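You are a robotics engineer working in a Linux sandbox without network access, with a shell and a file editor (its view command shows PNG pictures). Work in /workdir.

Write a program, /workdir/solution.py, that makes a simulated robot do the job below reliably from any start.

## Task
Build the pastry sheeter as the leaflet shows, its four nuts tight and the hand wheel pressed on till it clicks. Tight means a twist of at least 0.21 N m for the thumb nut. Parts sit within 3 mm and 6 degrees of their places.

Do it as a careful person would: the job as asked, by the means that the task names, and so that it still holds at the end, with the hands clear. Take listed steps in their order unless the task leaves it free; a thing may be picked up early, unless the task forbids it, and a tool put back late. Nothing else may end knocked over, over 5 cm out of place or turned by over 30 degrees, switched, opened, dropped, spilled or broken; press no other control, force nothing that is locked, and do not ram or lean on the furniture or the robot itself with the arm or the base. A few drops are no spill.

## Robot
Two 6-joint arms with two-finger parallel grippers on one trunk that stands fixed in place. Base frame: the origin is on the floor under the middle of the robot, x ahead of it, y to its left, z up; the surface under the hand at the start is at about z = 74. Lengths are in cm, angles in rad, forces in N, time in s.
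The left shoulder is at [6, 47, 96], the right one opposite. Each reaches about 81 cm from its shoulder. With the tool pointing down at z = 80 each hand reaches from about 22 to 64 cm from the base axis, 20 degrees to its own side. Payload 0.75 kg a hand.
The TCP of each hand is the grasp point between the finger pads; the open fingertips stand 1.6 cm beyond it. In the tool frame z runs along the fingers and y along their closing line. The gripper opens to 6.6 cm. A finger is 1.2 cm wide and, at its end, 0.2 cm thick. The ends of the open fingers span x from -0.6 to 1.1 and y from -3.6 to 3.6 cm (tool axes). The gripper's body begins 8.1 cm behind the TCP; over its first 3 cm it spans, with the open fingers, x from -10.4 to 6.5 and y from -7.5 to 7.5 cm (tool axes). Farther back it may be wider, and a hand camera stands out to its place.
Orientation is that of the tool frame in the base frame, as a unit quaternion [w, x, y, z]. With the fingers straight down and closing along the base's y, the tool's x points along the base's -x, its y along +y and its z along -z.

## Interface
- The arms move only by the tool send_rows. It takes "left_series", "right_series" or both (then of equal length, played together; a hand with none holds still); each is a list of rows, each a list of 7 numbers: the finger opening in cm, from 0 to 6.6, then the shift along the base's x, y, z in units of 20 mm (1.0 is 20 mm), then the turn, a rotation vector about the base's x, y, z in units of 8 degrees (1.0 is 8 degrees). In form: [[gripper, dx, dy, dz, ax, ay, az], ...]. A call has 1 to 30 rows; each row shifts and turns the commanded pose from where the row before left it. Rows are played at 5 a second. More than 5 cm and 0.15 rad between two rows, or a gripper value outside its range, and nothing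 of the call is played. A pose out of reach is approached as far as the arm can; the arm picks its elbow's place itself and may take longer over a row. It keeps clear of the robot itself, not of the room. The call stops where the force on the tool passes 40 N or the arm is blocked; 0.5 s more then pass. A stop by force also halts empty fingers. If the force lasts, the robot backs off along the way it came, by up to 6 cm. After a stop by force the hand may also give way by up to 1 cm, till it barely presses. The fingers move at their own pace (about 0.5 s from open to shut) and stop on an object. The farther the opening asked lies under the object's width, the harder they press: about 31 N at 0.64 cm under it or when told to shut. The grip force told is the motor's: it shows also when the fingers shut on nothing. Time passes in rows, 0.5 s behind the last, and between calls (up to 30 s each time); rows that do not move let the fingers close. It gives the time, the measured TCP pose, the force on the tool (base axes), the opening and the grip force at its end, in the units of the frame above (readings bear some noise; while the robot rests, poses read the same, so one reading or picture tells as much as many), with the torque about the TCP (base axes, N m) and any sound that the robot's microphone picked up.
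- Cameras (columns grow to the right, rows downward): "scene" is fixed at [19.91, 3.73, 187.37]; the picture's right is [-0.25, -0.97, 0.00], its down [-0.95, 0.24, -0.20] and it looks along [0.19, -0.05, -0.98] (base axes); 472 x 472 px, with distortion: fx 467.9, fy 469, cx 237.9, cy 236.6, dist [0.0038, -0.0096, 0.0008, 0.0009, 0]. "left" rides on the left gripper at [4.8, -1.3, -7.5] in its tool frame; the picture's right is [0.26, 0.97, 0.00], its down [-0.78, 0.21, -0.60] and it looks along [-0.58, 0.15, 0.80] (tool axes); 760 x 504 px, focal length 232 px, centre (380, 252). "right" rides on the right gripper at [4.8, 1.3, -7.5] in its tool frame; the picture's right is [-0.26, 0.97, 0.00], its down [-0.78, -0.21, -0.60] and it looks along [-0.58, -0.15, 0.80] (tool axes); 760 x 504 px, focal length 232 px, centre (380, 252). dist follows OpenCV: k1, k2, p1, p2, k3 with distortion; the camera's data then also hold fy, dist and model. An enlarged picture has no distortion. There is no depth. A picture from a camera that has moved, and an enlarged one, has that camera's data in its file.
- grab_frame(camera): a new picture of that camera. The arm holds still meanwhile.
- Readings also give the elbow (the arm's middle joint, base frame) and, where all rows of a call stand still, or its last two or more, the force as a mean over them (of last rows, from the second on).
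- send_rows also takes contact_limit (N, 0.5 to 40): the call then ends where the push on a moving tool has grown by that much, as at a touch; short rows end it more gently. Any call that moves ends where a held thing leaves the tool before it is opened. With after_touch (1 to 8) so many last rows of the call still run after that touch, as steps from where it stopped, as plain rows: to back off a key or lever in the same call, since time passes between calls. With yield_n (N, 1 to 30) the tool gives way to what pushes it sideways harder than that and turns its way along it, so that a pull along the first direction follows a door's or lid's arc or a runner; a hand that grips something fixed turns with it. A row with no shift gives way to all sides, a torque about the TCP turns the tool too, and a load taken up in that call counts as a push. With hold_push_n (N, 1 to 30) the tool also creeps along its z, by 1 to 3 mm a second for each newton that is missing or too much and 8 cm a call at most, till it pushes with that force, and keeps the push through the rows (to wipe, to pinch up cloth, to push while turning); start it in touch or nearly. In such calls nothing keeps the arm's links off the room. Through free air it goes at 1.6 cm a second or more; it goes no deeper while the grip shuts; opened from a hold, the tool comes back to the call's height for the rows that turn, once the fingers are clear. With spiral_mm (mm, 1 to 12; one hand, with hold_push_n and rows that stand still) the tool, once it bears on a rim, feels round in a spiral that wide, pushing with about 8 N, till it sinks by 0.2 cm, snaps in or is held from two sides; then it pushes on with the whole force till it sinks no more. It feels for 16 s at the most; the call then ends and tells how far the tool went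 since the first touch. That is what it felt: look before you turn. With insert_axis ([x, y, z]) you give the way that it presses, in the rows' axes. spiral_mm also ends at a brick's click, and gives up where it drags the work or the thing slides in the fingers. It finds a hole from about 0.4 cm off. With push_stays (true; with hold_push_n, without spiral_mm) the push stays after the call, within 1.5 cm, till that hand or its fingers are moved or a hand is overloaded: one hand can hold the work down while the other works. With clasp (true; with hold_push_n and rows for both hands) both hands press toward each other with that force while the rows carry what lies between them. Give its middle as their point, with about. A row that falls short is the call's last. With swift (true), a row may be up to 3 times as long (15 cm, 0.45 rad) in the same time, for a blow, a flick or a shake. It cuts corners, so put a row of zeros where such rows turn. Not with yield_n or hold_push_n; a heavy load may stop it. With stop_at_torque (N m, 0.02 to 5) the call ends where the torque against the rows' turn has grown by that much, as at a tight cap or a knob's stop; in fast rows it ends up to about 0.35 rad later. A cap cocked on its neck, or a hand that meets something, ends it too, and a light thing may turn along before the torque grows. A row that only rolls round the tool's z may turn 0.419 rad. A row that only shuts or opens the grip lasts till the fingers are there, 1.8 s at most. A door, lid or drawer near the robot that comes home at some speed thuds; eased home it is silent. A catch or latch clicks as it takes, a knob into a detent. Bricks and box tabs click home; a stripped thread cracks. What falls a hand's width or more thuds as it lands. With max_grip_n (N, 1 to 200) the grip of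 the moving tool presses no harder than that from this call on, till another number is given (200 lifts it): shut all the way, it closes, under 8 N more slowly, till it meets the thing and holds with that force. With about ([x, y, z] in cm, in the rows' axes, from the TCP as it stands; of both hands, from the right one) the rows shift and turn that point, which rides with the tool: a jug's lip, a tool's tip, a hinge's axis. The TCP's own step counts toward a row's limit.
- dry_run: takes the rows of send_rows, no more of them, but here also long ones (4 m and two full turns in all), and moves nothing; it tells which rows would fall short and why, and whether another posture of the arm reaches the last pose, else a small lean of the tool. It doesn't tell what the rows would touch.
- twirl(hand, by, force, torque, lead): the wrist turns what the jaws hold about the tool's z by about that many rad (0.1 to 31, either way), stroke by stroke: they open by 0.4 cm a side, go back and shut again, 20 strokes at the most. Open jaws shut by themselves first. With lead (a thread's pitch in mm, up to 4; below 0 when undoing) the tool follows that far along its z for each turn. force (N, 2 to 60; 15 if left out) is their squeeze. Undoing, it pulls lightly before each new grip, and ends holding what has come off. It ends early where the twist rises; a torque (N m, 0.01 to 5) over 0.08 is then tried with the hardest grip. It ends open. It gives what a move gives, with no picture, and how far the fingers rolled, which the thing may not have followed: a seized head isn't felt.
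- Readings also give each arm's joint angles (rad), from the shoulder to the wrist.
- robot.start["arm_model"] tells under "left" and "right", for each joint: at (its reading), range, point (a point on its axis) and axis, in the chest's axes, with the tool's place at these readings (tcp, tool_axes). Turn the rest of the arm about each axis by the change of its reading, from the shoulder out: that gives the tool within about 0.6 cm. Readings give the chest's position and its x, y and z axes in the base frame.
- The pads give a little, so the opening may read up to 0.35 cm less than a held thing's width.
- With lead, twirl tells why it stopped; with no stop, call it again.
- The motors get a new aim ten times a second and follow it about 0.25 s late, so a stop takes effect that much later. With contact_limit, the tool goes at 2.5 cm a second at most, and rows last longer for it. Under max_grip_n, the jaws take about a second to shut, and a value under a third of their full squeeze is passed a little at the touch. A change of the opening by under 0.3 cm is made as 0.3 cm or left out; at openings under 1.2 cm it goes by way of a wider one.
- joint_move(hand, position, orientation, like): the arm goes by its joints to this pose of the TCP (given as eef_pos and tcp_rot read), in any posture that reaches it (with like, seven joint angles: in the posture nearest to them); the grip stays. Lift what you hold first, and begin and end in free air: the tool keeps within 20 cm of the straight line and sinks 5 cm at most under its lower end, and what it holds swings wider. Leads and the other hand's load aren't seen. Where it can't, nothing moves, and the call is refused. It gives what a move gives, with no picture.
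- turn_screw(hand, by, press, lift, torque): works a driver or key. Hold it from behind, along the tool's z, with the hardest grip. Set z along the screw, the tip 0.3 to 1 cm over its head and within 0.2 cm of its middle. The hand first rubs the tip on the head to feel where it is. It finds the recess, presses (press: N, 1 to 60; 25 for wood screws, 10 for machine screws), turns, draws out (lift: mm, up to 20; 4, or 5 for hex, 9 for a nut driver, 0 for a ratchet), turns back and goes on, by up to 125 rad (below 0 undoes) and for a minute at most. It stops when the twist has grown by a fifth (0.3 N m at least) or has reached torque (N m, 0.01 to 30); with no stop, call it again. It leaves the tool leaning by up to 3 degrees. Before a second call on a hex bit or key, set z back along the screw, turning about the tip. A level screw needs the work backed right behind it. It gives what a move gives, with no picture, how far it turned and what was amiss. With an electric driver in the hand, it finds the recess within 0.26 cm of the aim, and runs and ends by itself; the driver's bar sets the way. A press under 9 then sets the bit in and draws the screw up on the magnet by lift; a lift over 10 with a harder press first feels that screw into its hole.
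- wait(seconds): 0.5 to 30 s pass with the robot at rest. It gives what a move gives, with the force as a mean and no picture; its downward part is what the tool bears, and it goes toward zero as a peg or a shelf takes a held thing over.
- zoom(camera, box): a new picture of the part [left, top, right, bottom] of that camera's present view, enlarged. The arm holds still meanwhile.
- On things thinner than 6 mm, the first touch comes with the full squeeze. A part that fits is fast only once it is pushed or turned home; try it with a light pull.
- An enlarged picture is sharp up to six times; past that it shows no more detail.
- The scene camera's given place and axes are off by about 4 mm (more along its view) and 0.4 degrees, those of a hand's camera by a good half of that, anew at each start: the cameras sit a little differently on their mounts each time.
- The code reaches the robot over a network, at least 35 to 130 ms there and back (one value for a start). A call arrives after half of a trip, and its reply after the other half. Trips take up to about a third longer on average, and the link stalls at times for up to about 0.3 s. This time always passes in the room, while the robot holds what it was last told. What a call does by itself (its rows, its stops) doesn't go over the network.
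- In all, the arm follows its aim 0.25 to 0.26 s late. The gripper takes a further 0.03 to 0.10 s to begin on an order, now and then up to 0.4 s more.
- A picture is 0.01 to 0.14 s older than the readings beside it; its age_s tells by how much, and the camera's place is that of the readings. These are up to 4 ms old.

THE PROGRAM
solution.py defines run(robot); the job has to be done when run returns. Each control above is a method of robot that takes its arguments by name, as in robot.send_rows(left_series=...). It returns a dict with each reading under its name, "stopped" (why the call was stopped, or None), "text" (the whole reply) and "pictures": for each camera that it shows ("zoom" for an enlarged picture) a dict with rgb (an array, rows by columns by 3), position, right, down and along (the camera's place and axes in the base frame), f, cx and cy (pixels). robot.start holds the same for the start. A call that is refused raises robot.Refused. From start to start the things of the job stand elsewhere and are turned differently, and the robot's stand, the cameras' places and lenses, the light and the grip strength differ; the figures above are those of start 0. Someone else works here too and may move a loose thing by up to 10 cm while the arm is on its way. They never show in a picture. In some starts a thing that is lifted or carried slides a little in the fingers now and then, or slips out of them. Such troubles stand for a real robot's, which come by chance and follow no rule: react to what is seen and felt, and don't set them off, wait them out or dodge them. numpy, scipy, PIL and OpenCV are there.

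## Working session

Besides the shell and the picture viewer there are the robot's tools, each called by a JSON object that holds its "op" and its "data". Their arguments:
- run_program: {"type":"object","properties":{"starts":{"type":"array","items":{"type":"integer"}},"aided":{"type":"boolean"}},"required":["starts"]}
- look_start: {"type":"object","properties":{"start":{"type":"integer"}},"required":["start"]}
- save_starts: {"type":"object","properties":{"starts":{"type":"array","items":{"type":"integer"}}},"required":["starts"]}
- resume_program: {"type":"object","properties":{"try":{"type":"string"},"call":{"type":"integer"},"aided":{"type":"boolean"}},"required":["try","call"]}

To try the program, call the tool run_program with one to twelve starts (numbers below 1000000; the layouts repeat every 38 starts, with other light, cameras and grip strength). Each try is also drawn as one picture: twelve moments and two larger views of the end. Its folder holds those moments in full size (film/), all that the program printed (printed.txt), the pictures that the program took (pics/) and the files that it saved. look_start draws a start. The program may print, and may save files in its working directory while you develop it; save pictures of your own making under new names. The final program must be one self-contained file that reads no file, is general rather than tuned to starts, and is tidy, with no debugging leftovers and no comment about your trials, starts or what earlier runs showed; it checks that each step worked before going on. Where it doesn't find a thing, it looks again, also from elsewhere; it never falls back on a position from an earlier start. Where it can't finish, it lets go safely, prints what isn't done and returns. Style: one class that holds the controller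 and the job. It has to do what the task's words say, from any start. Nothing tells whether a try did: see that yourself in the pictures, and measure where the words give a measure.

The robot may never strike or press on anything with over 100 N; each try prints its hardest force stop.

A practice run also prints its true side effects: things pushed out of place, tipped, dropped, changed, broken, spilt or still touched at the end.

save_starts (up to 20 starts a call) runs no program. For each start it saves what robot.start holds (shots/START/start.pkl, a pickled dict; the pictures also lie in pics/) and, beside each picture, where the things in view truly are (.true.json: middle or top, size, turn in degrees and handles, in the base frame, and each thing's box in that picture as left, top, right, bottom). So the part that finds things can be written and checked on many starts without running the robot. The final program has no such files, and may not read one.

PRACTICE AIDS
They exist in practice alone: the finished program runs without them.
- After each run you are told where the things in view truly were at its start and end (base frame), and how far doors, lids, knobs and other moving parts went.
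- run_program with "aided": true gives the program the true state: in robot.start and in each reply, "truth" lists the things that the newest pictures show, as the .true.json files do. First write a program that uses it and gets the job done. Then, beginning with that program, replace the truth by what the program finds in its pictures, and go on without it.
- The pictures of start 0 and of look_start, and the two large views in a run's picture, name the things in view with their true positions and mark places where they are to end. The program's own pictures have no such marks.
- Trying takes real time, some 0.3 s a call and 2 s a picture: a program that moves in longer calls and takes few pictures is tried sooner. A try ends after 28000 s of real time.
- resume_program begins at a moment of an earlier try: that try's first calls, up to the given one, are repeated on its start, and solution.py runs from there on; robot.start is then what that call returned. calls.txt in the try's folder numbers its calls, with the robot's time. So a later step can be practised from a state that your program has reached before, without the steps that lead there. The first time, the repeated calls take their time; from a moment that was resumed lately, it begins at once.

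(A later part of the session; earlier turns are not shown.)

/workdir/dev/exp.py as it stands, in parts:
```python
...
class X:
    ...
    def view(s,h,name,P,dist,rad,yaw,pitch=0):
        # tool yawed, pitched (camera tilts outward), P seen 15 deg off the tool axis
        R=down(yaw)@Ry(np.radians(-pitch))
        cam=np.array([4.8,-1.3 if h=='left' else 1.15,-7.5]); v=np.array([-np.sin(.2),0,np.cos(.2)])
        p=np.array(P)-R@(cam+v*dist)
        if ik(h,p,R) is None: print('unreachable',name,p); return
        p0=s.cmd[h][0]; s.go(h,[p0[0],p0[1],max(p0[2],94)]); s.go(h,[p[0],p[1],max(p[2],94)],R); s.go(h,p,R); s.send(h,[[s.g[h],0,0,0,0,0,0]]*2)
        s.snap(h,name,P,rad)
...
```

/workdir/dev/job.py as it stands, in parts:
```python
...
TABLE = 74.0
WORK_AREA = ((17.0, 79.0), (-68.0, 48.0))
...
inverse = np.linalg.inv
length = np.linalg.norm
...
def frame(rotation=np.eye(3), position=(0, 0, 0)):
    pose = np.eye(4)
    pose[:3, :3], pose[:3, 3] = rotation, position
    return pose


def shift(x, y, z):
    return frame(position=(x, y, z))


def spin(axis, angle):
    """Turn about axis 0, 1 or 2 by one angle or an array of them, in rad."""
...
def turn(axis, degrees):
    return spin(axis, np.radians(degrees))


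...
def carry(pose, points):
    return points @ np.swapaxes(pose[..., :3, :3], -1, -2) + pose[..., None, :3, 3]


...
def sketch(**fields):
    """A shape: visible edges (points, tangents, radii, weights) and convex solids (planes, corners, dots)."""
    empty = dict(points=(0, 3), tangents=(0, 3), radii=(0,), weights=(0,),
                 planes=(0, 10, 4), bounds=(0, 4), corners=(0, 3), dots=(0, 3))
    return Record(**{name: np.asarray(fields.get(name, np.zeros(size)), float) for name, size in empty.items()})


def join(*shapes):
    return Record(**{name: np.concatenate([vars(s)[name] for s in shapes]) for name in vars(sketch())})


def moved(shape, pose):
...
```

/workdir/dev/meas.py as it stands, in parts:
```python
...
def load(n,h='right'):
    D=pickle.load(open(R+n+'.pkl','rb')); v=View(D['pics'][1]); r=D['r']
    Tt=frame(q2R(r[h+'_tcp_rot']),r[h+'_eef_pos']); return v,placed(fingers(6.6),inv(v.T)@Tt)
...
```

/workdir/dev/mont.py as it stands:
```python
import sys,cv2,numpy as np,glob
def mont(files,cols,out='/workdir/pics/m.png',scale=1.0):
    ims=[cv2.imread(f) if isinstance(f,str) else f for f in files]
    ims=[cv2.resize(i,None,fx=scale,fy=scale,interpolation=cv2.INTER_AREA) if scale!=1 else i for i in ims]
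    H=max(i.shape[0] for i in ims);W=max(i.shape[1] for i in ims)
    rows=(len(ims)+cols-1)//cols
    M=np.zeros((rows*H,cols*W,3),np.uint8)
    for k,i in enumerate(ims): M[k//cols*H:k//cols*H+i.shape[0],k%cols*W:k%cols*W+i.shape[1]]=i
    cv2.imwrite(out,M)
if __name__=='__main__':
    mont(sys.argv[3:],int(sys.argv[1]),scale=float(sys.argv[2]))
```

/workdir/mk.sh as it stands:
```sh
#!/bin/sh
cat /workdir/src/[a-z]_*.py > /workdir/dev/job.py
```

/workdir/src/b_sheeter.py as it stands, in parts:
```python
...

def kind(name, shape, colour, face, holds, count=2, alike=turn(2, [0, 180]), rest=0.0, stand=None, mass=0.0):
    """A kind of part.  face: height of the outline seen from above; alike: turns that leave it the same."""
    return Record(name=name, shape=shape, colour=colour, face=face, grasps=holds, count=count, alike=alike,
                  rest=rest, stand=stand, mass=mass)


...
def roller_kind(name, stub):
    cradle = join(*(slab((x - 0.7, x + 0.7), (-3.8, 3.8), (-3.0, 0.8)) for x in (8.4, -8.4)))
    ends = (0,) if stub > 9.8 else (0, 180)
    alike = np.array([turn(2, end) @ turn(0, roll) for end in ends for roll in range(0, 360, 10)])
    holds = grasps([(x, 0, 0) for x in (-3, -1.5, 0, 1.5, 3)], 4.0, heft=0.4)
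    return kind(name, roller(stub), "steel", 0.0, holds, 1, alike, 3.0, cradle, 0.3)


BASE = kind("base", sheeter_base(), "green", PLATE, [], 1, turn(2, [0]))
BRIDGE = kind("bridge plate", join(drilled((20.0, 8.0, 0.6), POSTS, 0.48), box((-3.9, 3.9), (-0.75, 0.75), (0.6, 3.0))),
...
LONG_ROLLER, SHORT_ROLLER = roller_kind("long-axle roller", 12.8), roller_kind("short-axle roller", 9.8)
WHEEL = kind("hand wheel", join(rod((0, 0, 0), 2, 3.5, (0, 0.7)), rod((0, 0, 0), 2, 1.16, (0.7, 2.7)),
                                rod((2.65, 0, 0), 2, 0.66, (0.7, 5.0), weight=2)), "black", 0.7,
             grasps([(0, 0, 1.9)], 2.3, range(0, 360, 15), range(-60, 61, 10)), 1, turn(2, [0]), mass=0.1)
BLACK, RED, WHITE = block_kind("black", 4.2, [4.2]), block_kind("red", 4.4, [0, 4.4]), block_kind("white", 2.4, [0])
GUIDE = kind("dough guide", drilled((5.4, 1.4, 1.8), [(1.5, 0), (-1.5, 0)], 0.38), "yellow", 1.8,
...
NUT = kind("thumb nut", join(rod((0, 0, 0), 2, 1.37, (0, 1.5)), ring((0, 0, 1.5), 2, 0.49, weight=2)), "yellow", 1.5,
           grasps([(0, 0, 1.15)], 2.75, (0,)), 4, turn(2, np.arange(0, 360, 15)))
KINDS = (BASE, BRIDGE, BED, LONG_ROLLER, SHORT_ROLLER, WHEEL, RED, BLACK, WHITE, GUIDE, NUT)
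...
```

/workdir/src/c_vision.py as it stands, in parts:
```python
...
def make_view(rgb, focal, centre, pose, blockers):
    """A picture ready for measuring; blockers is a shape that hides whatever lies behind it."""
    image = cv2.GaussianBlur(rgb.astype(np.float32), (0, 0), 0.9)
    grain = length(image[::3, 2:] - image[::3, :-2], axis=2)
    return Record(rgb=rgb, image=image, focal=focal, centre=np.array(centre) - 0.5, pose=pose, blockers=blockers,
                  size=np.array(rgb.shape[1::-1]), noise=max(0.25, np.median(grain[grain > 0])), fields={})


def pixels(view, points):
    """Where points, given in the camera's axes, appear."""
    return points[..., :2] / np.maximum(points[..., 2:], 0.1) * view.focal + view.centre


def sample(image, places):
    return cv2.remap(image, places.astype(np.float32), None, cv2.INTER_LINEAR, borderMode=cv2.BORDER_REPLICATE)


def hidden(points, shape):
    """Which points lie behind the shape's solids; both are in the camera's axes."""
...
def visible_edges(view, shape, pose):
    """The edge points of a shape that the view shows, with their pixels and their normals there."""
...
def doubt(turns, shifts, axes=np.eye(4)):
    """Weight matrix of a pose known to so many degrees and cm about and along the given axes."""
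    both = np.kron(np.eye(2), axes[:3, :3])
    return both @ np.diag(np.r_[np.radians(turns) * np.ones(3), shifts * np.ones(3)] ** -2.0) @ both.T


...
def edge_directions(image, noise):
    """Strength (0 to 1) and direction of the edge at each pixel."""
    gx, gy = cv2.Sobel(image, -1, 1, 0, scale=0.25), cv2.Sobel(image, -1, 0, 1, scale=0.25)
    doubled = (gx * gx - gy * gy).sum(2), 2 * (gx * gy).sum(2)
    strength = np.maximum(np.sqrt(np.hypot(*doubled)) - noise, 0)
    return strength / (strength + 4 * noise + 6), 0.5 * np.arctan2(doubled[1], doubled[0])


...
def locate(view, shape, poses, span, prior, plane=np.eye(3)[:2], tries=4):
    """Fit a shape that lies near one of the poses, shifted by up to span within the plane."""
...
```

{"op": "run_program", "data": {"starts": [0,1,3,4,6,9,10,13]}}

```text
start 0: the program ran to its end; ended at 8 s after 13 calls; force stops 0; side effects: none; picture: runs/012_start0/film.png
truly, at the start (base frame, cm): sheeter base middle [46.4, 2.0, 81.1], turned -90.0 degrees; black bearing block middle [24.1, 6.8, 76.1], turned 170.0 degrees; black bearing block middle [27.5, -18.5, 76.1], turned 99.0 degrees; red bearing block middle [27.5, -9.6, 76.2], turned 170.0 degrees; red bearing block middle [62.8, -41.9, 76.2], turned -84.0 degrees; white bearing block middle [33.0, -26.7, 75.2], turned -5.0 degrees; white bearing block middle [26.5, -36.3, 75.2], turned -101.0 degrees; long-axle roller middle [27.0, 25.3, 77.0], turned -170.0 degrees; short-axle roller middle [34.2, 28.1, 77.0], turned -170.0 degrees; steel dough bed middle [46.6, 26.9, 75.4], turned -75.0 degrees; yellow dough guide middle [59.3, -9.4, 74.9], turned 37.0 degrees; steel dough bed middle [55.3, 29.3, 75.4], turned -75.0 degrees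; yellow dough guide middle [50.7, -19.7, 74.9], turned -93.0 degrees; bridge plate middle [41.5, -34.4, 75.5], turned -91.0 degrees; thumb nut middle [32.5, 3.3, 74.7], turned -97.0 degrees; thumb nut middle [41.5, -12.7, 74.7], turned -153.0 degrees
truly, at the end (base frame, cm): sheeter base middle [46.4, 2.0, 81.1], turned -90.0 degrees; black bearing block middle [24.1, 6.8, 76.1], turned 170.0 degrees; black bearing block middle [27.5, -18.5, 76.1], turned 99.0 degrees; red bearing block middle [27.5, -9.6, 76.2], turned 170.0 degrees; red bearing block middle [62.8, -41.9, 76.2], turned -84.0 degrees; white bearing block middle [33.0, -26.7, 75.2], turned -5.0 degrees; white bearing block middle [26.5, -36.3, 75.2], turned -101.0 degrees; long-axle roller middle [27.0, 25.3, 77.0], turned -170.0 degrees; short-axle roller middle [34.2, 28.1, 77.0], turned -170.0 degrees; steel dough bed middle [46.6, 26.9, 75.4], turned -75.0 degrees; yellow dough guide middle [59.3, -9.4, 74.9], turned 37.0 degrees; steel dough bed middle [55.3, 29.3, 75.4], turned -75.0 degrees; yellow dough guide middle [50.7, -19.7, 74.9], turned -93.0 degrees; bridge plate middle [41.5, -34.4, 75.5], turned -91.0 degrees; thumb nut middle [32.5, 3.3, 74.7], turned -97.0 degrees; thumb nut middle [41.5, -12.7, 74.7], turned -153.0 degrees

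start 1: the program ran to its end; ended at 9 s after 13 calls; force stops 0; side effects: none; picture: runs/012_start1/film.png
truly, at the start (base frame, cm): sheeter base middle [47.0, -12.5, 81.1], turned -90.0 degrees; black bearing block middle [53.7, -27.6, 76.1], turned 102.0 degrees; black bearing block middle [33.2, -32.1, 76.1], turned -94.0 degrees; red bearing block middle [32.8, -27.1, 76.2], turned -75.0 degrees; red bearing block middle [33.5, -37.3, 76.2], turned -98.0 degrees; white bearing block middle [32.7, -43.7, 75.2], turned -80.0 degrees; white bearing block middle [36.9, -52.6, 75.2], turned -97.0 degrees; long-axle roller middle [31.0, 13.6, 77.0], turned -174.0 degrees; short-axle roller middle [38.4, 15.9, 77.0], turned -174.0 degrees; steel dough bed middle [47.3, 14.7, 75.4], turned -87.0 degrees; yellow dough guide middle [48.2, 2.3, 74.9], turned -53.0 degrees; steel dough bed middle [56.3, 15.1, 75.4], turned -87.0 degrees; yellow dough guide middle [62.8, -17.8, 74.9], turned -15.0 degrees; bridge plate middle [47.2, -43.8, 75.5], turned -90.0 degrees; thumb nut middle [62.6, -8.1, 74.7], turned 150.0 degrees; thumb nut middle [27.5, -6.5, 74.7], turned -89.0 degrees
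truly, at the end (base frame, cm): sheeter base middle [47.0, -12.5, 81.1], turned -90.0 degrees; black bearing block middle [53.7, -27.6, 76.1], turned 102.0 degrees; black bearing block middle [33.2, -32.1, 76.1], turned -94.0 degrees; red bearing block middle [32.8, -27.1, 76.2], turned -75.0 degrees; red bearing block middle [33.5, -37.3, 76.2], turned -98.0 degrees; white bearing block middle [32.7, -43.7, 75.2], turned -80.0 degrees; white bearing block middle [36.9, -52.6, 75.2], turned -97.0 degrees; long-axle roller middle [31.0, 13.6, 77.0], turned -174.0 degrees; short-axle roller middle [38.4, 15.9, 77.0], turned -174.0 degrees; steel dough bed middle [47.3, 14.7, 75.4], turned -87.0 degrees; yellow dough guide middle [48.2, 2.3, 74.9], turned -53.0 degrees; steel dough bed middle [56.3, 15.1, 75.4], turned -87.0 degrees; yellow dough guide middle [62.8, -17.8, 74.9], turned -15.0 degrees; bridge plate middle [47.2, -43.8, 75.5], turned -90.0 degrees; thumb nut middle [62.6, -8.1, 74.7], turned 150.0 degrees; thumb nut middle [27.5, -6.5, 74.7], turned -89.0 degrees

start 3: the program ran to its end; ended at 9 s after 13 calls; force stops 0; side effects: none; picture: runs/012_start3/film.png
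truly, at the start (base frame, cm): sheeter base middle [42.0, 2.5, 81.1], turned -90.0 degrees; black bearing block middle [29.6, -15.3, 76.1], turned 43.0 degrees; black bearing block middle [62.7, -16.2, 76.1], turned 131.0 degrees; red bearing block middle [25.5, -23.8, 76.2], turned -90.0 degrees; red bearing block middle [27.9, -28.0, 76.2], turned -90.0 degrees; white bearing block middle [31.4, -37.4, 75.2], turned -95.0 degrees; white bearing block middle [26.8, -2.2, 75.2], turned 98.0 degrees; long-axle roller middle [27.0, 31.8, 77.0], turned 179.0 degrees; short-axle roller middle [34.7, 33.2, 77.0], turned 179.0 degrees; steel dough bed middle [45.5, 29.7, 75.4], turned -91.0 degrees; yellow dough guide middle [58.8, 3.3, 74.9], turned 175.0 degrees; steel dough bed middle [54.5, 29.6, 75.4], turned -91.0 degrees; yellow dough guide middle [62.4, -27.5, 74.9], turned -173.0 degrees; bridge plate middle [41.7, -28.7, 75.5], turned 92.0 degrees; thumb nut middle [33.6, 18.0, 74.7], turned -55.0 degrees; thumb nut middle [24.3, 8.3, 74.7], turned -50.0 degrees
truly, at the end (base frame, cm): sheeter base middle [42.0, 2.5, 81.1], turned -90.0 degrees; black bearing block middle [29.6, -15.3, 76.1], turned 43.0 degrees; black bearing block middle [62.7, -16.2, 76.1], turned 131.0 degrees; red bearing block middle [25.5, -23.8, 76.2], turned -90.0 degrees; red bearing block middle [27.9, -28.0, 76.2], turned -90.0 degrees; white bearing block middle [31.4, -37.4, 75.2], turned -95.0 degrees; white bearing block middle [26.8, -2.2, 75.2], turned 98.0 degrees; long-axle roller middle [27.0, 31.8, 77.0], turned 179.0 degrees; short-axle roller middle [34.7, 33.2, 77.0], turned 179.0 degrees; steel dough bed middle [45.5, 29.7, 75.4], turned -91.0 degrees; yellow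 dough guide middle [58.8, 3.3, 74.9], turned 175.0 degrees; steel dough bed middle [54.5, 29.6, 75.4], turned -91.0 degrees; yellow dough guide middle [62.4, -27.5, 74.9], turned -173.0 degrees; bridge plate middle [41.7, -28.7, 75.5], turned 92.0 degrees; thumb nut middle [33.6, 18.0, 74.7], turned -55.0 degrees; thumb nut middle [24.3, 8.3, 74.7], turned -50.0 degrees

start 4: the program ran to its end; ended at 9 s after 12 calls; force stops 0; side effects: none; picture: runs/012_start4/film.png
truly, at the start (base frame, cm): sheeter base middle [49.6, -11.5, 81.1], turned -176.0 degrees; black bearing block middle [33.4, -25.6, 76.1], turned -69.0 degrees; black bearing block middle [30.6, -31.8, 76.1], turned -80.0 degrees; red bearing block middle [34.5, -38.1, 76.2], turned -123.0 degrees; red bearing block middle [31.3, -46.2, 76.2], turned 100.0 degrees; white bearing block middle [33.5, -52.4, 75.2], turned -77.0 degrees; white bearing block middle [55.7, -45.2, 75.2], turned -82.0 degrees; long-axle roller middle [32.5, 16.2, 77.0], turned -172.0 degrees; short-axle roller middle [39.8, 18.8, 77.0], turned -172.0 degrees; steel dough bed middle [51.9, 10.6, 75.4], turned -99.0 degrees; yellow dough guide middle [59.2, -25.8, 74.9], turned 37.0 degrees; steel dough bed middle [60.8, 9.2, 75.4], turned -99.0 degrees; yellow dough guide middle [63.4, -32.8, 74.9], turned 161.0 degrees; bridge plate middle [45.5, -40.0, 75.5], turned -90.0 degrees; thumb nut middle [32.3, -2.7, 74.7], turned -32.0 degrees; thumb nut middle [46.5, -25.2, 74.7], turned 177.0 degrees
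truly, at the end (base frame, cm): sheeter base middle [49.6, -11.5, 81.1], turned -176.0 degrees; black bearing block middle [33.4, -25.6, 76.1], turned -69.0 degrees; black bearing block middle [30.6, -31.8, 76.1], turned -80.0 degrees; red bearing block middle [34.5, -38.1, 76.2], turned -123.0 degrees; red bearing block middle [31.3, -46.2, 76.2], turned 100.0 degrees; white bearing block middle [33.5, -52.4, 75.2], turned -77.0 degrees; white bearing block middle [55.7, -45.2, 75.2], turned -82.0 degrees; long-axle roller middle [32.5, 16.2, 77.0], turned -172.0 degrees; short-axle roller middle [39.8, 18.8, 77.0], turned -172.0 degrees; steel dough bed middle [51.9, 10.6, 75.4], turned -99.0 degrees; yellow dough guide middle [59.2, -25.8, 74.9], turned 37.0 degrees; steel dough bed middle [60.8, 9.2, 75.4], turned -99.0 degrees; yellow dough guide middle [63.4, -32.8, 74.9], turned 161.0 degrees; bridge plate middle [45.5, -40.0, 75.5], turned -90.0 degrees; thumb nut middle [32.3, -2.7, 74.7], turned -32.0 degrees; thumb nut middle [46.5, -25.2, 74.7], turned 177.0 degrees

start 6: the program ran to its end; ended at 8 s after 12 calls; force stops 0; side effects: none; picture: runs/012_start6/film.png
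truly, at the start (base frame, cm): sheeter base middle [42.0, 2.5, 81.1], turned -90.0 degrees; black bearing block middle [25.5, -12.1, 76.1], turned -89.0 degrees; black bearing block middle [28.1, -21.1, 76.1], turned -91.0 degrees; red bearing block middle [50.6, -17.2, 76.2], turned -13.0 degrees; red bearing block middle [27.5, -28.7, 76.2], turned -112.0 degrees; white bearing block middle [50.7, -37.0, 75.2], turned -97.0 degrees; white bearing block middle [25.6, -35.8, 75.2], turned -79.0 degrees; long-axle roller middle [26.5, 26.6, 77.0], turned 177.0 degrees; short-axle roller middle [34.1, 27.8, 77.0], turned 177.0 degrees; steel dough bed middle [44.5, 33.4, 75.4], turned -104.0 degrees; yellow dough guide middle [56.1, 17.4, 74.9], turned -38.0 degrees; steel dough bed middle [53.3, 31.3, 75.4], turned -104.0 degrees; yellow dough guide middle [60.1, -18.6, 74.9], turned -49.0 degrees; bridge plate middle [40.1, -26.3, 75.5], turned -90.0 degrees; thumb nut middle [57.9, 0.5, 74.7], turned -154.0 degrees; thumb nut middle [28.8, 9.4, 74.7], turned -139.0 degrees
truly, at the end (base frame, cm): sheeter base middle [42.0, 2.5, 81.1], turned -90.0 degrees; black bearing block middle [25.5, -12.1, 76.1], turned -89.0 degrees; black bearing block middle [28.1, -21.1, 76.1], turned -91.0 degrees; red bearing block middle [50.6, -17.2, 76.2], turned -13.0 degrees; red bearing block middle [27.5, -28.7, 76.2], turned -112.0 degrees; white bearing block middle [50.7, -37.0, 75.2], turned -97.0 degrees; white bearing block middle [25.6, -35.8, 75.2], turned -79.0 degrees; long-axle roller middle [26.5, 26.6, 77.0], turned 177.0 degrees; short-axle roller middle [34.1, 27.8, 77.0], turned 177.0 degrees; steel dough bed middle [44.5, 33.4, 75.4], turned -104.0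 degrees; yellow dough guide middle [56.1, 17.4, 74.9], turned -38.0 degrees; steel dough bed middle [53.3, 31.3, 75.4], turned -104.0 degrees; yellow dough guide middle [60.1, -18.6, 74.9], turned -49.0 degrees; bridge plate middle [40.1, -26.3, 75.5], turned -90.0 degrees; thumb nut middle [57.9, 0.5, 74.7], turned -154.0 degrees; thumb nut middle [28.8, 9.4, 74.7], turned -139.0 degrees

start 9: the program ran to its end; ended at 8 s after 12 calls; force stops 0; side effects: none; picture: runs/012_start9/film.png
truly, at the start (base frame, cm): sheeter base middle [51.5, -15.0, 81.1], turned -3.0 degrees; black bearing block middle [31.7, -27.0, 76.1], turned -110.0 degrees; black bearing block middle [33.2, -36.9, 76.1], turned -113.0 degrees; red bearing block middle [65.3, -37.5, 76.2], turned -170.0 degrees; red bearing block middle [30.9, -14.4, 76.2], turned 78.0 degrees; white bearing block middle [33.4, -48.2, 75.2], turned -85.0 degrees; white bearing block middle [33.2, -53.5, 75.2], turned -80.0 degrees; long-axle roller middle [30.4, 16.2, 77.0], turned 180.0 degrees; short-axle roller middle [38.0, 17.7, 77.0], turned 180.0 degrees; steel dough bed middle [49.6, 11.1, 75.4], turned -53.0 degrees; yellow dough guide middle [61.0, -28.1, 74.9], turned -112.0 degrees; steel dough bed middle [56.8, 16.5, 75.4], turned -53.0 degrees; yellow dough guide middle [59.7, -38.5, 74.9], turned 174.0 degrees; bridge plate middle [44.1, -39.2, 75.5], turned -88.0 degrees; thumb nut middle [38.1, 1.1, 74.7], turned 142.0 degrees; thumb nut middle [36.7, -7.9, 74.7], turned 84.0 degrees
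truly, at the end (base frame, cm): sheeter base middle [51.5, -15.0, 81.1], turned -3.0 degrees; black bearing block middle [31.7, -27.0, 76.1], turned -110.0 degrees; black bearing block middle [33.2, -36.9, 76.1], turned -113.0 degrees; red bearing block middle [65.3, -37.5, 76.2], turned -170.0 degrees; red bearing block middle [30.9, -14.4, 76.2], turned 78.0 degrees; white bearing block middle [33.4, -48.2, 75.2], turned -85.0 degrees; white bearing block middle [33.2, -53.5, 75.2], turned -80.0 degrees; long-axle roller middle [30.4, 16.2, 77.0], turned 180.0 degrees; short-axle roller middle [38.0, 17.7, 77.0], turned 180.0 degrees; steel dough bed middle [49.6, 11.1, 75.4], turned -53.0 degrees; yellow dough guide middle [61.0, -28.1, 74.9], turned -112.0 degrees; steel dough bed middle [56.8, 16.5, 75.4], turned -53.0 degrees; yellow dough guide middle [59.7, -38.5, 74.9], turned 174.0 degrees; bridge plate middle [44.1, -39.2, 75.5], turned -88.0 degrees; thumb nut middle [38.1, 1.1, 74.7], turned 142.0 degrees; thumb nut middle [36.7, -7.9, 74.7], turned 84.0 degrees

start 10: the program ran to its end; ended at 9 s after 12 calls; force stops 0; side effects: none; picture: runs/012_start10/film.png
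truly, at the start (base frame, cm): sheeter base middle [48.7, -3.2, 81.1], turned -93.0 degrees; black bearing block middle [31.3, -20.7, 76.1], turned -112.0 degrees; black bearing block middle [56.5, -22.5, 76.1], turned -126.0 degrees; red bearing block middle [33.7, -27.0, 76.2], turned -72.0 degrees; red bearing block middle [34.2, -32.7, 76.2], turned -79.0 degrees; white bearing block middle [33.5, -37.5, 75.2], turned -90.0 degrees; white bearing block middle [32.0, -42.8, 75.2], turned -83.0 degrees; long-axle roller middle [30.0, 26.2, 77.0], turned -175.0 degrees; short-axle roller middle [37.4, 28.3, 77.0], turned -175.0 degrees; steel dough bed middle [47.2, 29.0, 75.4], turned -90.0 degrees; yellow dough guide middle [72.3, -27.1, 74.9], turned 149.0 degrees; steel dough bed middle [56.2, 29.1, 75.4], turned -90.0 degrees; yellow dough guide middle [61.4, -13.8, 74.9], turned -9.0 degrees; bridge plate middle [44.9, -33.9, 75.5], turned -92.0 degrees; thumb nut middle [50.5, 13.6, 74.7], turned 131.0 degrees; thumb nut middle [62.3, 9.8, 74.7], turned -93.0 degrees
truly, at the end (base frame, cm): sheeter base middle [48.7, -3.2, 81.1], turned -93.0 degrees; black bearing block middle [31.3, -20.7, 76.1], turned -112.0 degrees; black bearing block middle [56.5, -22.5, 76.1], turned -126.0 degrees; red bearing block middle [33.7, -27.0, 76.2], turned -72.0 degrees; red bearing block middle [34.2, -32.7, 76.2], turned -79.0 degrees; white bearing block middle [33.5, -37.5, 75.2], turned -90.0 degrees; white bearing block middle [32.0, -42.8, 75.2], turned -83.0 degrees; long-axle roller middle [30.0, 26.2, 77.0], turned -175.0 degrees; short-axle roller middle [37.4, 28.3, 77.0], turned -175.0 degrees; steel dough bed middle [47.2, 29.0, 75.4], turned -90.0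 degrees; yellow dough guide middle [72.3, -27.1, 74.9], turned 149.0 degrees; steel dough bed middle [56.2, 29.1, 75.4], turned -90.0 degrees; yellow dough guide middle [61.4, -13.8, 74.9], turned -9.0 degrees; bridge plate middle [44.9, -33.9, 75.5], turned -92.0 degrees; thumb nut middle [50.5, 13.6, 74.7], turned 131.0 degrees; thumb nut middle [62.3, 9.8, 74.7], turned -93.0 degrees

start 13: the program ran to its end; ended at 8 s after 12 calls; force stops 0; side effects: none; picture: runs/012_start13/film.png
truly, at the start (base frame, cm): sheeter base middle [42.6, -8.3, 81.1], turned -87.0 degrees; black bearing block middle [25.5, -20.9, 76.1], turned -25.0 degrees; black bearing block middle [38.9, -25.7, 76.1], turned -92.0 degrees; red bearing block middle [28.7, -31.8, 76.2], turned -81.0 degrees; red bearing block middle [28.1, -36.2, 76.2], turned -92.0 degrees; white bearing block middle [27.4, -41.9, 75.2], turned -103.0 degrees; white bearing block middle [28.6, -48.7, 75.2], turned -92.0 degrees; long-axle roller middle [26.5, 19.3, 77.0], turned -170.0 degrees; short-axle roller middle [33.7, 22.1, 77.0], turned -170.0 degrees; steel dough bed middle [44.4, 18.3, 75.4], turned -78.0 degrees; yellow dough guide middle [47.3, -24.6, 74.9], turned -172.0 degrees; steel dough bed middle [53.2, 20.2, 75.4], turned -78.0 degrees; yellow dough guide middle [54.3, -24.2, 74.9], turned -175.0 degrees; bridge plate middle [39.3, -39.6, 75.5], turned -94.0 degrees; thumb nut middle [24.9, -7.4, 74.7], turned 93.0 degrees; thumb nut middle [57.6, -7.8, 74.7], turned 148.0 degrees
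truly, at the end (base frame, cm): sheeter base middle [42.6, -8.3, 81.1], turned -87.0 degrees; black bearing block middle [25.5, -20.9, 76.1], turned -25.0 degrees; black bearing block middle [38.9, -25.7, 76.1], turned -92.0 degrees; red bearing block middle [28.7, -31.8, 76.2], turned -81.0 degrees; red bearing block middle [28.1, -36.2, 76.2], turned -92.0 degrees; white bearing block middle [27.4, -41.9, 75.2], turned -103.0 degrees; white bearing block middle [28.6, -48.7, 75.2], turned -92.0 degrees; long-axle roller middle [26.5, 19.3, 77.0], turned -170.0 degrees; short-axle roller middle [33.7, 22.1, 77.0], turned -170.0 degrees; steel dough bed middle [44.4, 18.3, 75.4], turned -78.0 degrees; yellow dough guide middle [47.3, -24.6, 74.9], turned -172.0 degrees; steel dough bed middle [53.2, 20.2, 75.4], turned -78.0 degrees; yellow dough guide middle [54.3, -24.2, 74.9], turned -175.0 degrees; bridge plate middle [39.3, -39.6, 75.5], turned -94.0 degrees; thumb nut middle [24.9, -7.4, 74.7], turned 93.0 degrees; thumb nut middle [57.6, -7.8, 74.7], turned 148.0 degrees
```

```bash
cd /workdir && cat >> src/c_vision.py <<'E'


# ---------------------------------------------------------------- finding parts on the table

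CELL = 0.2
GROUND = np.stack(np.meshgrid(*(np.arange(*span, CELL) for span in WORK_AREA), indexing="ij"), -1)
ON_TABLE = doubt((0.6, 0.6, 20), (2, 2, 0.5))


def from_above(view, height):
    """The work area as a map, taking all that is seen to lie at the given height."""
    points = np.dstack([GROUND, np.full(GROUND.shape[:2], height)])
    return sample(view.image, pixels(view, carry(inverse(view.pose), points)))


def cells(points):
    return np.rint((points[..., :2] - GROUND[0, 0]) / CELL).astype(int)


def colours(image, table):
    """How much each pixel looks like each material, from 0 to 1, judged against the table's colour."""
    ratio = np.log((image + 4) / (table + 4))
    light, red, blue = ratio.mean(-1), ratio[..., 0] - ratio[..., 1], ratio[..., 2] - ratio[..., 1]
    grey = np.interp(np.hypot(red, blue), (0.15, 0.3), (1, 0))
    return {"red": np.interp(red - np.maximum(-blue, 0), (0.1, 0.35), (0, 1)),
            "yellow": np.interp(-blue - np.maximum(red, 0), (0.1, 0.35), (0, 1)),
            "green": np.interp(-red, (0.08, 0.22), (0, 1)),
            "black": grey * np.interp(light, (-0.55, -0.2), (1, 0)),
            "white": grey * np.interp(light, (0.0, 0.2), (0, 1)),
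            "steel": grey * np.interp(light, (-0.9, -0.5), (0, 1)),
            "table": grey * np.interp(light, (-0.65, -0.5, 0.35, 0.5), (0, 1, 1, 0))}


def footprint(shape, pose, origin=GROUND[0, 0], size=GROUND.shape[:2]):
    """The map cells that a shape covers."""
    mask = np.zeros(size, np.uint8)
    outline = (carry(pose, shape.corners)[:, 1::-1] - origin[::-1]) / CELL
    for bound in shape.bounds:
        own = length(shape.corners - bound[:3], axis=1) < bound[3] + 1e-6
        cv2.fillConvexPoly(mask, cv2.convexHull(np.rint(16 * outline[own]).astype(np.int32)), 255, cv2.LINE_AA, 4)
    return mask.astype(np.float32) / 255


def likely_places(view, part, rest, face, table, free):
    """Poses at which a part's outline and colour match the map, the best first."""
    image = from_above(view, face)
    strength, angle = edge_directions(image, 1.5 * view.noise)
    layers = strength * np.cos(2 * angle), strength * np.sin(2 * angle), colours(image, table)[part.colour]
    extent = length(carry(rest, part.shape.corners)[:, :2], axis=1).max()
    half = int(extent / CELL) + 6
    yaws = np.arange(0, np.pi, 0.5 / extent) if part not in (NUT, WHEEL) or rest[2, 2] < 0.9 else [0.0]
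    best, heading = np.zeros(free.shape), np.zeros(free.shape)
    for yaw in yaws:
        mask = footprint(part.shape, spin(2, yaw) @ rest, np.full(2, -half * CELL), (2 * half + 1,) * 2)
        soft = cv2.GaussianBlur(mask, (0, 0), 1.0)
        gx, gy = cv2.Sobel(soft, -1, 1, 0), cv2.Sobel(soft, -1, 0, 1)
        slope = np.hypot(gx, gy) + 1e-6
        rim = cv2.dilate(mask, np.ones((7, 7))) - mask
        kernels = ((gx * gx - gy * gy) / slope / slope.sum(), 2 * gx * gy / slope / slope.sum(),
                   0.5 * mask / mask.sum() - 0.15 * rim / rim.sum())
        score = sum(cv2.filter2D(layer.astype(np.float32), -1, kernel) for layer, kernel in zip(layers, kernels))
        heading[score > best] = yaw
        best = np.maximum(best, score)
    best *= free
    tops = np.argwhere((best >= cv2.dilate(best, np.ones((9, 9)))) & (best > 0.35))
    return [shift(*GROUND[i, j], 0) @ spin(2, heading[i, j]) @ rest
            for i, j in sorted(tops, key=lambda cell: -best[tuple(cell)])]


def colour_match(view, part, pose, table):
    """The share of a part's biggest solid that shows the part's colour."""
    bound = part.shape.bounds[part.shape.bounds[:, 3].argmax()]
    corners = part.shape.corners[np.abs(length(part.shape.corners - bound[:3], axis=1) - bound[3]) < 1e-6]
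    inner = bound[:3] + (corners - bound[:3]) * np.linspace(0.3, 0.8, 6)[:, None, None]
    points = carry(inverse(view.pose) @ pose, inner.reshape(-1, 3))
    shown = ~hidden(points, moved(view.blockers, inverse(view.pose)))
    match = colours(sample(view.image, pixels(view, points)[None]), table)[part.colour][0]
    return match[shown].sum() / max(shown.sum(), 1)


def find(view, part, count, table, free, rest=None):
    """Up to count fitted parts of one kind on the map's free cells; their cells are then taken."""
    rest = shift(0, 0, TABLE + part.rest) if rest is None else rest
    face = TABLE + part.rest + part.face if rest[2, 2] > 0.9 else carry(rest, part.shape.corners)[:, 2].max()
    yaws = {BASE: (0, 180), LONG_ROLLER: (0, 180), WHEEL: range(0, 360, 12)}
    fits = []
    for pose in likely_places(view, part, rest, face, table, free)[:2 * count + 3]:
        found = locate(view, part.shape, poses_round(pose, part.headings), 0.8, ON_TABLE, tries=2)
        found.score *= 0.4 + 0.6 * colour_match(view, part, found.pose, table)
        fits.append(found)
    chosen = []
    for found in sorted(fits, key=lambda found: -found.score):
        mask = footprint(part.shape, found.pose) > 0.5
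        if len(chosen) < count and found.score > 0.25 and mask.any() and free[mask].mean() > 0.8:
            free[mask] = False
            chosen.append(found)
    return chosen


def poses_round(pose, degrees):
    """The pose turned about the upright through its own origin."""
    return shift(*pose[:3, 3]) @ turn(2, list(degrees)) @ frame(pose[:3, :3])
E
sed -i '/    yaws = {BASE: (0, 180)/d' src/c_vision.py
python3 - <<'E'
import re
p='/workdir/src/b_sheeter.py'; s=open(p).read()
s=s.replace('''def kind(name, shape, colour, face, holds, count=2, alike=turn(2, [0, 180]), rest=0.0, stand=None, mass=0.0):
    """A kind of part.  face: height of the outline seen from above; alike: turns that leave it the same."""
    return Record(name=name, shape=shape, colour=colour, face=face, grasps=holds, count=count, alike=alike,
                  rest=rest, stand=stand, mass=mass)''','''def kind(name, shape, colour, face, holds, count=2, alike=turn(2, [0, 180]), headings=(0,), rest=0.0, stand=None,
         mass=0.0):
    """A kind of part.

    face is the height of its outline as seen from above, alike are the turns that leave it the same, headings
    those that leave only its outline the same, and rest is its height on its stand.
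    """
    return Record(name=name, shape=shape, colour=colour, face=face, grasps=holds, count=count, alike=alike,
                  headings=headings, rest=rest, stand=stand, mass=mass)''')
s=s.replace('holds, 1, alike, 3.0, cradle, 0.3)','holds, 1, alike, (0, 180), 3.0, cradle, 0.3)')
s=s.replace('PLATE, [], 1, turn(2, [0]))','PLATE, [], 1, turn(2, [0]), (0, 180))')
s=s.replace('1, turn(2, [0]), mass=0.1)','1, turn(2, [0]),\n             range(0, 360, 12), mass=0.1)')
open(p,'w').write(s)
p='/workdir/src/c_vision.py'; s=open(p).read()
s=s.replace('if part not in (NUT, WHEEL) or rest[2, 2] < 0.9 else [0.0]','if part is not NUT and part is not WHEEL else [0.0]')
open(p,'w').write(s)
E
./mk.sh; cat > dev/tfind.py <<'E'
import sys,pickle,time,json,glob; sys.path.insert(0,'/workdir/dev')
from job import *
from mont import mont
np.set_printoptions(precision=1,suppress=True,linewidth=200)
def draw(view,items):
    im=np.ascontiguousarray(view.rgb[:,:,::-1])
    for shape,T in items:
        for p in visible_edges(view,shape,T).places: cv2.circle(im,(int(round(p[0]*8)),int(round(p[1]*8))),5,(255,0,255),-1,cv2.LINE_AA,3)
    return im
if __name__=='__main__':
  ims=[]
  for f in sorted(glob.glob('runs/012_start*/scene.pkl')):
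    s=int(f.split('start')[1].split('/')[0]); t=time.time()
    v=make_view(*pickle.load(open(f,'rb')),sketch()); top=from_above(v,TABLE); table=np.median(top[65:215,90:500].reshape(-1,3),0)
    free=np.ones(GROUND.shape[:2],bool); out=[]; items=[]
    tr=json.load(open(f'shots/{s}/pics/000_scene.true.json'))['things']
    for k in KINDS:
        F=find(v,k,k.count+1,table,free.copy()); 
        for i,x in enumerate(F):
            e=min(length(np.array(t['centre'][:2])-x.pose[:2,3]) for t in tr)
            if i<k.count: free[footprint(k.shape,x.pose)>.5]=False; items.append((k.shape,x.pose)); v.blockers=join(v.blockers,moved(k.shape,x.pose))
            out.append(('%s %.2f/%.1f' if i<k.count else '(%s %.2f/%.0f)')%(k.name[:3] if i==0 else '',x.score,e))
        if len(F)<k.count: out.append('MISSING '+k.name)
        if k is BASE: out.append('yaw %.0f/%.0f'%(np.degrees(np.arctan2(*F[0].pose[1::-1,0])),tr[0]['yaw']))
    print(s,'%.1fs'%(time.time()-t),'n%.1f'%v.noise,' '.join(out))
    v.blockers=sketch(); v.image=draw(v,items).astype(np.float32); ims.append(from_above(v,76)[::-1,::-1].astype(np.uint8))
  mont(ims,3)
E
python3 dev/tfind.py
```

```text
0 15.7s n2.1 bas 0.54/0.3 yaw -90/-90 bri 0.61/0.2 dou 0.77/0.2  0.68/0.2 ( 0.40/29) lon 0.28/10.5 sho 0.40/0.3 ( 0.32/28) han 0.55/10.9 ( 0.27/29) red 0.71/0.4  0.68/0.4 bla 0.72/0.3  0.58/0.3 ( 0.46/8) whi 0.67/0.3  0.58/0.5 ( 0.35/13) dou 0.78/0.3  0.78/0.2 ( 0.47/28) thu 0.75/0.3  0.74/6.6  0.72/0.3  0.72/5.4 ( 0.38/26)
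1 15.9s n1.3 bas 0.56/1.5 yaw -90/-90 bri 0.73/1.1 dou 0.70/1.7  0.60/1.9 ( 0.48/13) lon 0.63/3.2 ( 0.41/17) sho 0.41/16.6 ( 0.36/10) han 0.56/19.5 ( 0.29/3) red 0.81/1.0  0.70/1.2 bla 0.73/1.0  0.32/1.3 whi 0.45/6.6  0.34/10.2 ( 0.26/5) dou 0.82/1.5  0.81/1.8 ( 0.27/26) thu 0.73/1.5  0.72/7.0  0.67/6.3  0.63/1.2 ( 0.32/20)
10 15.8s n1.1 bas 0.65/1.5 yaw -93/-93 bri 0.70/1.6 dou 0.79/1.3  0.77/1.4 ( 0.39/4) lon 0.53/0.7 ( 0.26/13) sho 0.53/1.4 ( 0.31/11) han 0.62/12.8 ( 0.28/14) red 0.75/1.6  0.74/1.6 bla 0.52/1.8 MISSING black block whi 0.64/1.6  0.64/1.6 ( 0.38/7) dou 0.86/1.6  0.83/1.6 ( 0.28/35) thu 0.73/5.3  0.70/17.2  0.70/1.5  0.68/1.5 ( 0.35/35)
13 16.7s n1.3 bas 0.68/0.8 yaw -87/-87 bri 0.69/0.7 dou 0.81/0.6  0.76/0.7 ( 0.43/11) lon 0.50/0.6 ( 0.39/1) sho 0.57/1.0 han 0.65/12.6 red 0.77/0.7  0.75/0.7 ( 0.28/1) bla 0.69/0.7  0.68/0.7 ( 0.26/32) whi 0.63/0.7  0.62/0.7 ( 0.38/5) dou 0.83/0.7  0.81/0.7 ( 0.30/20) thu 0.83/6.5  0.83/0.7  0.76/14.4  0.73/0.8 ( 0.36/28)
3 16.2s n1.9 bas 0.57/0.8 yaw -90/-90 bri 0.70/1.1 dou 0.67/2.4  0.63/2.6 ( 0.43/10) lon 0.58/3.9 ( 0.32/7) sho 0.30/8.1 han 0.52/11.2 red 0.76/1.3  0.70/1.1 bla 0.76/1.4  0.71/2.0 whi 0.72/1.3  0.66/1.6 ( 0.31/20) dou 0.81/2.0  0.80/2.7 ( 0.38/10) thu 0.67/5.6  0.65/3.0  0.64/2.5  0.59/8.0 ( 0.26/19)
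4 15.1s n1.6 bas 0.66/0.9 yaw -176/-176 bri 0.62/0.9 ( 0.25/29) dou 0.80/1.0  0.78/1.0 ( 0.44/8) lon 0.46/1.5 ( 0.25/16) sho 0.45/0.9 ( 0.29/18) han 0.49/11.1 red 0.81/1.0  0.74/1.0 bla 0.57/0.9  0.57/1.0 ( 0.36/10) whi 0.65/1.0  0.60/1.2 ( 0.33/7) dou 0.86/1.1  0.78/1.1 ( 0.27/24) thu 0.85/6.8  0.82/9.3  0.78/0.9  0.73/1.1 ( 0.26/17)
6 15.7s n1.7 bas 0.54/0.6 yaw -90/-90 bri 0.63/0.7 dou 0.77/0.5  0.71/0.5 ( 0.36/25) lon 0.52/1.8 ( 0.33/10) sho 0.31/22.5 ( 0.27/8) han 0.61/10.5 red 0.75/0.5  0.72/0.5 MISSING black block whi 0.58/0.8  0.38/8.2 ( 0.32/16) dou 0.79/0.7  0.74/0.6 ( 0.29/24) thu 0.67/0.6  0.67/10.6  0.64/0.6  0.63/6.0 ( 0.37/16)
9 15.5s n1.6 bas 0.64/0.7 yaw -3/-3 bri 0.70/0.4 dou 0.86/0.7  0.84/0.7 ( 0.56/13) lon 0.56/14.7 sho 0.33/12.9 ( 0.28/11) han 0.62/10.1 ( 0.29/18) red 0.77/0.7  0.77/0.8 bla 0.27/26.2 MISSING black block whi 0.48/0.7  0.42/3.8 ( 0.38/4) dou 0.86/0.6  0.85/0.7 ( 0.33/23) thu 0.76/8.3  0.75/0.6  0.75/6.9  0.74/0.7 ( 0.34/23)
```

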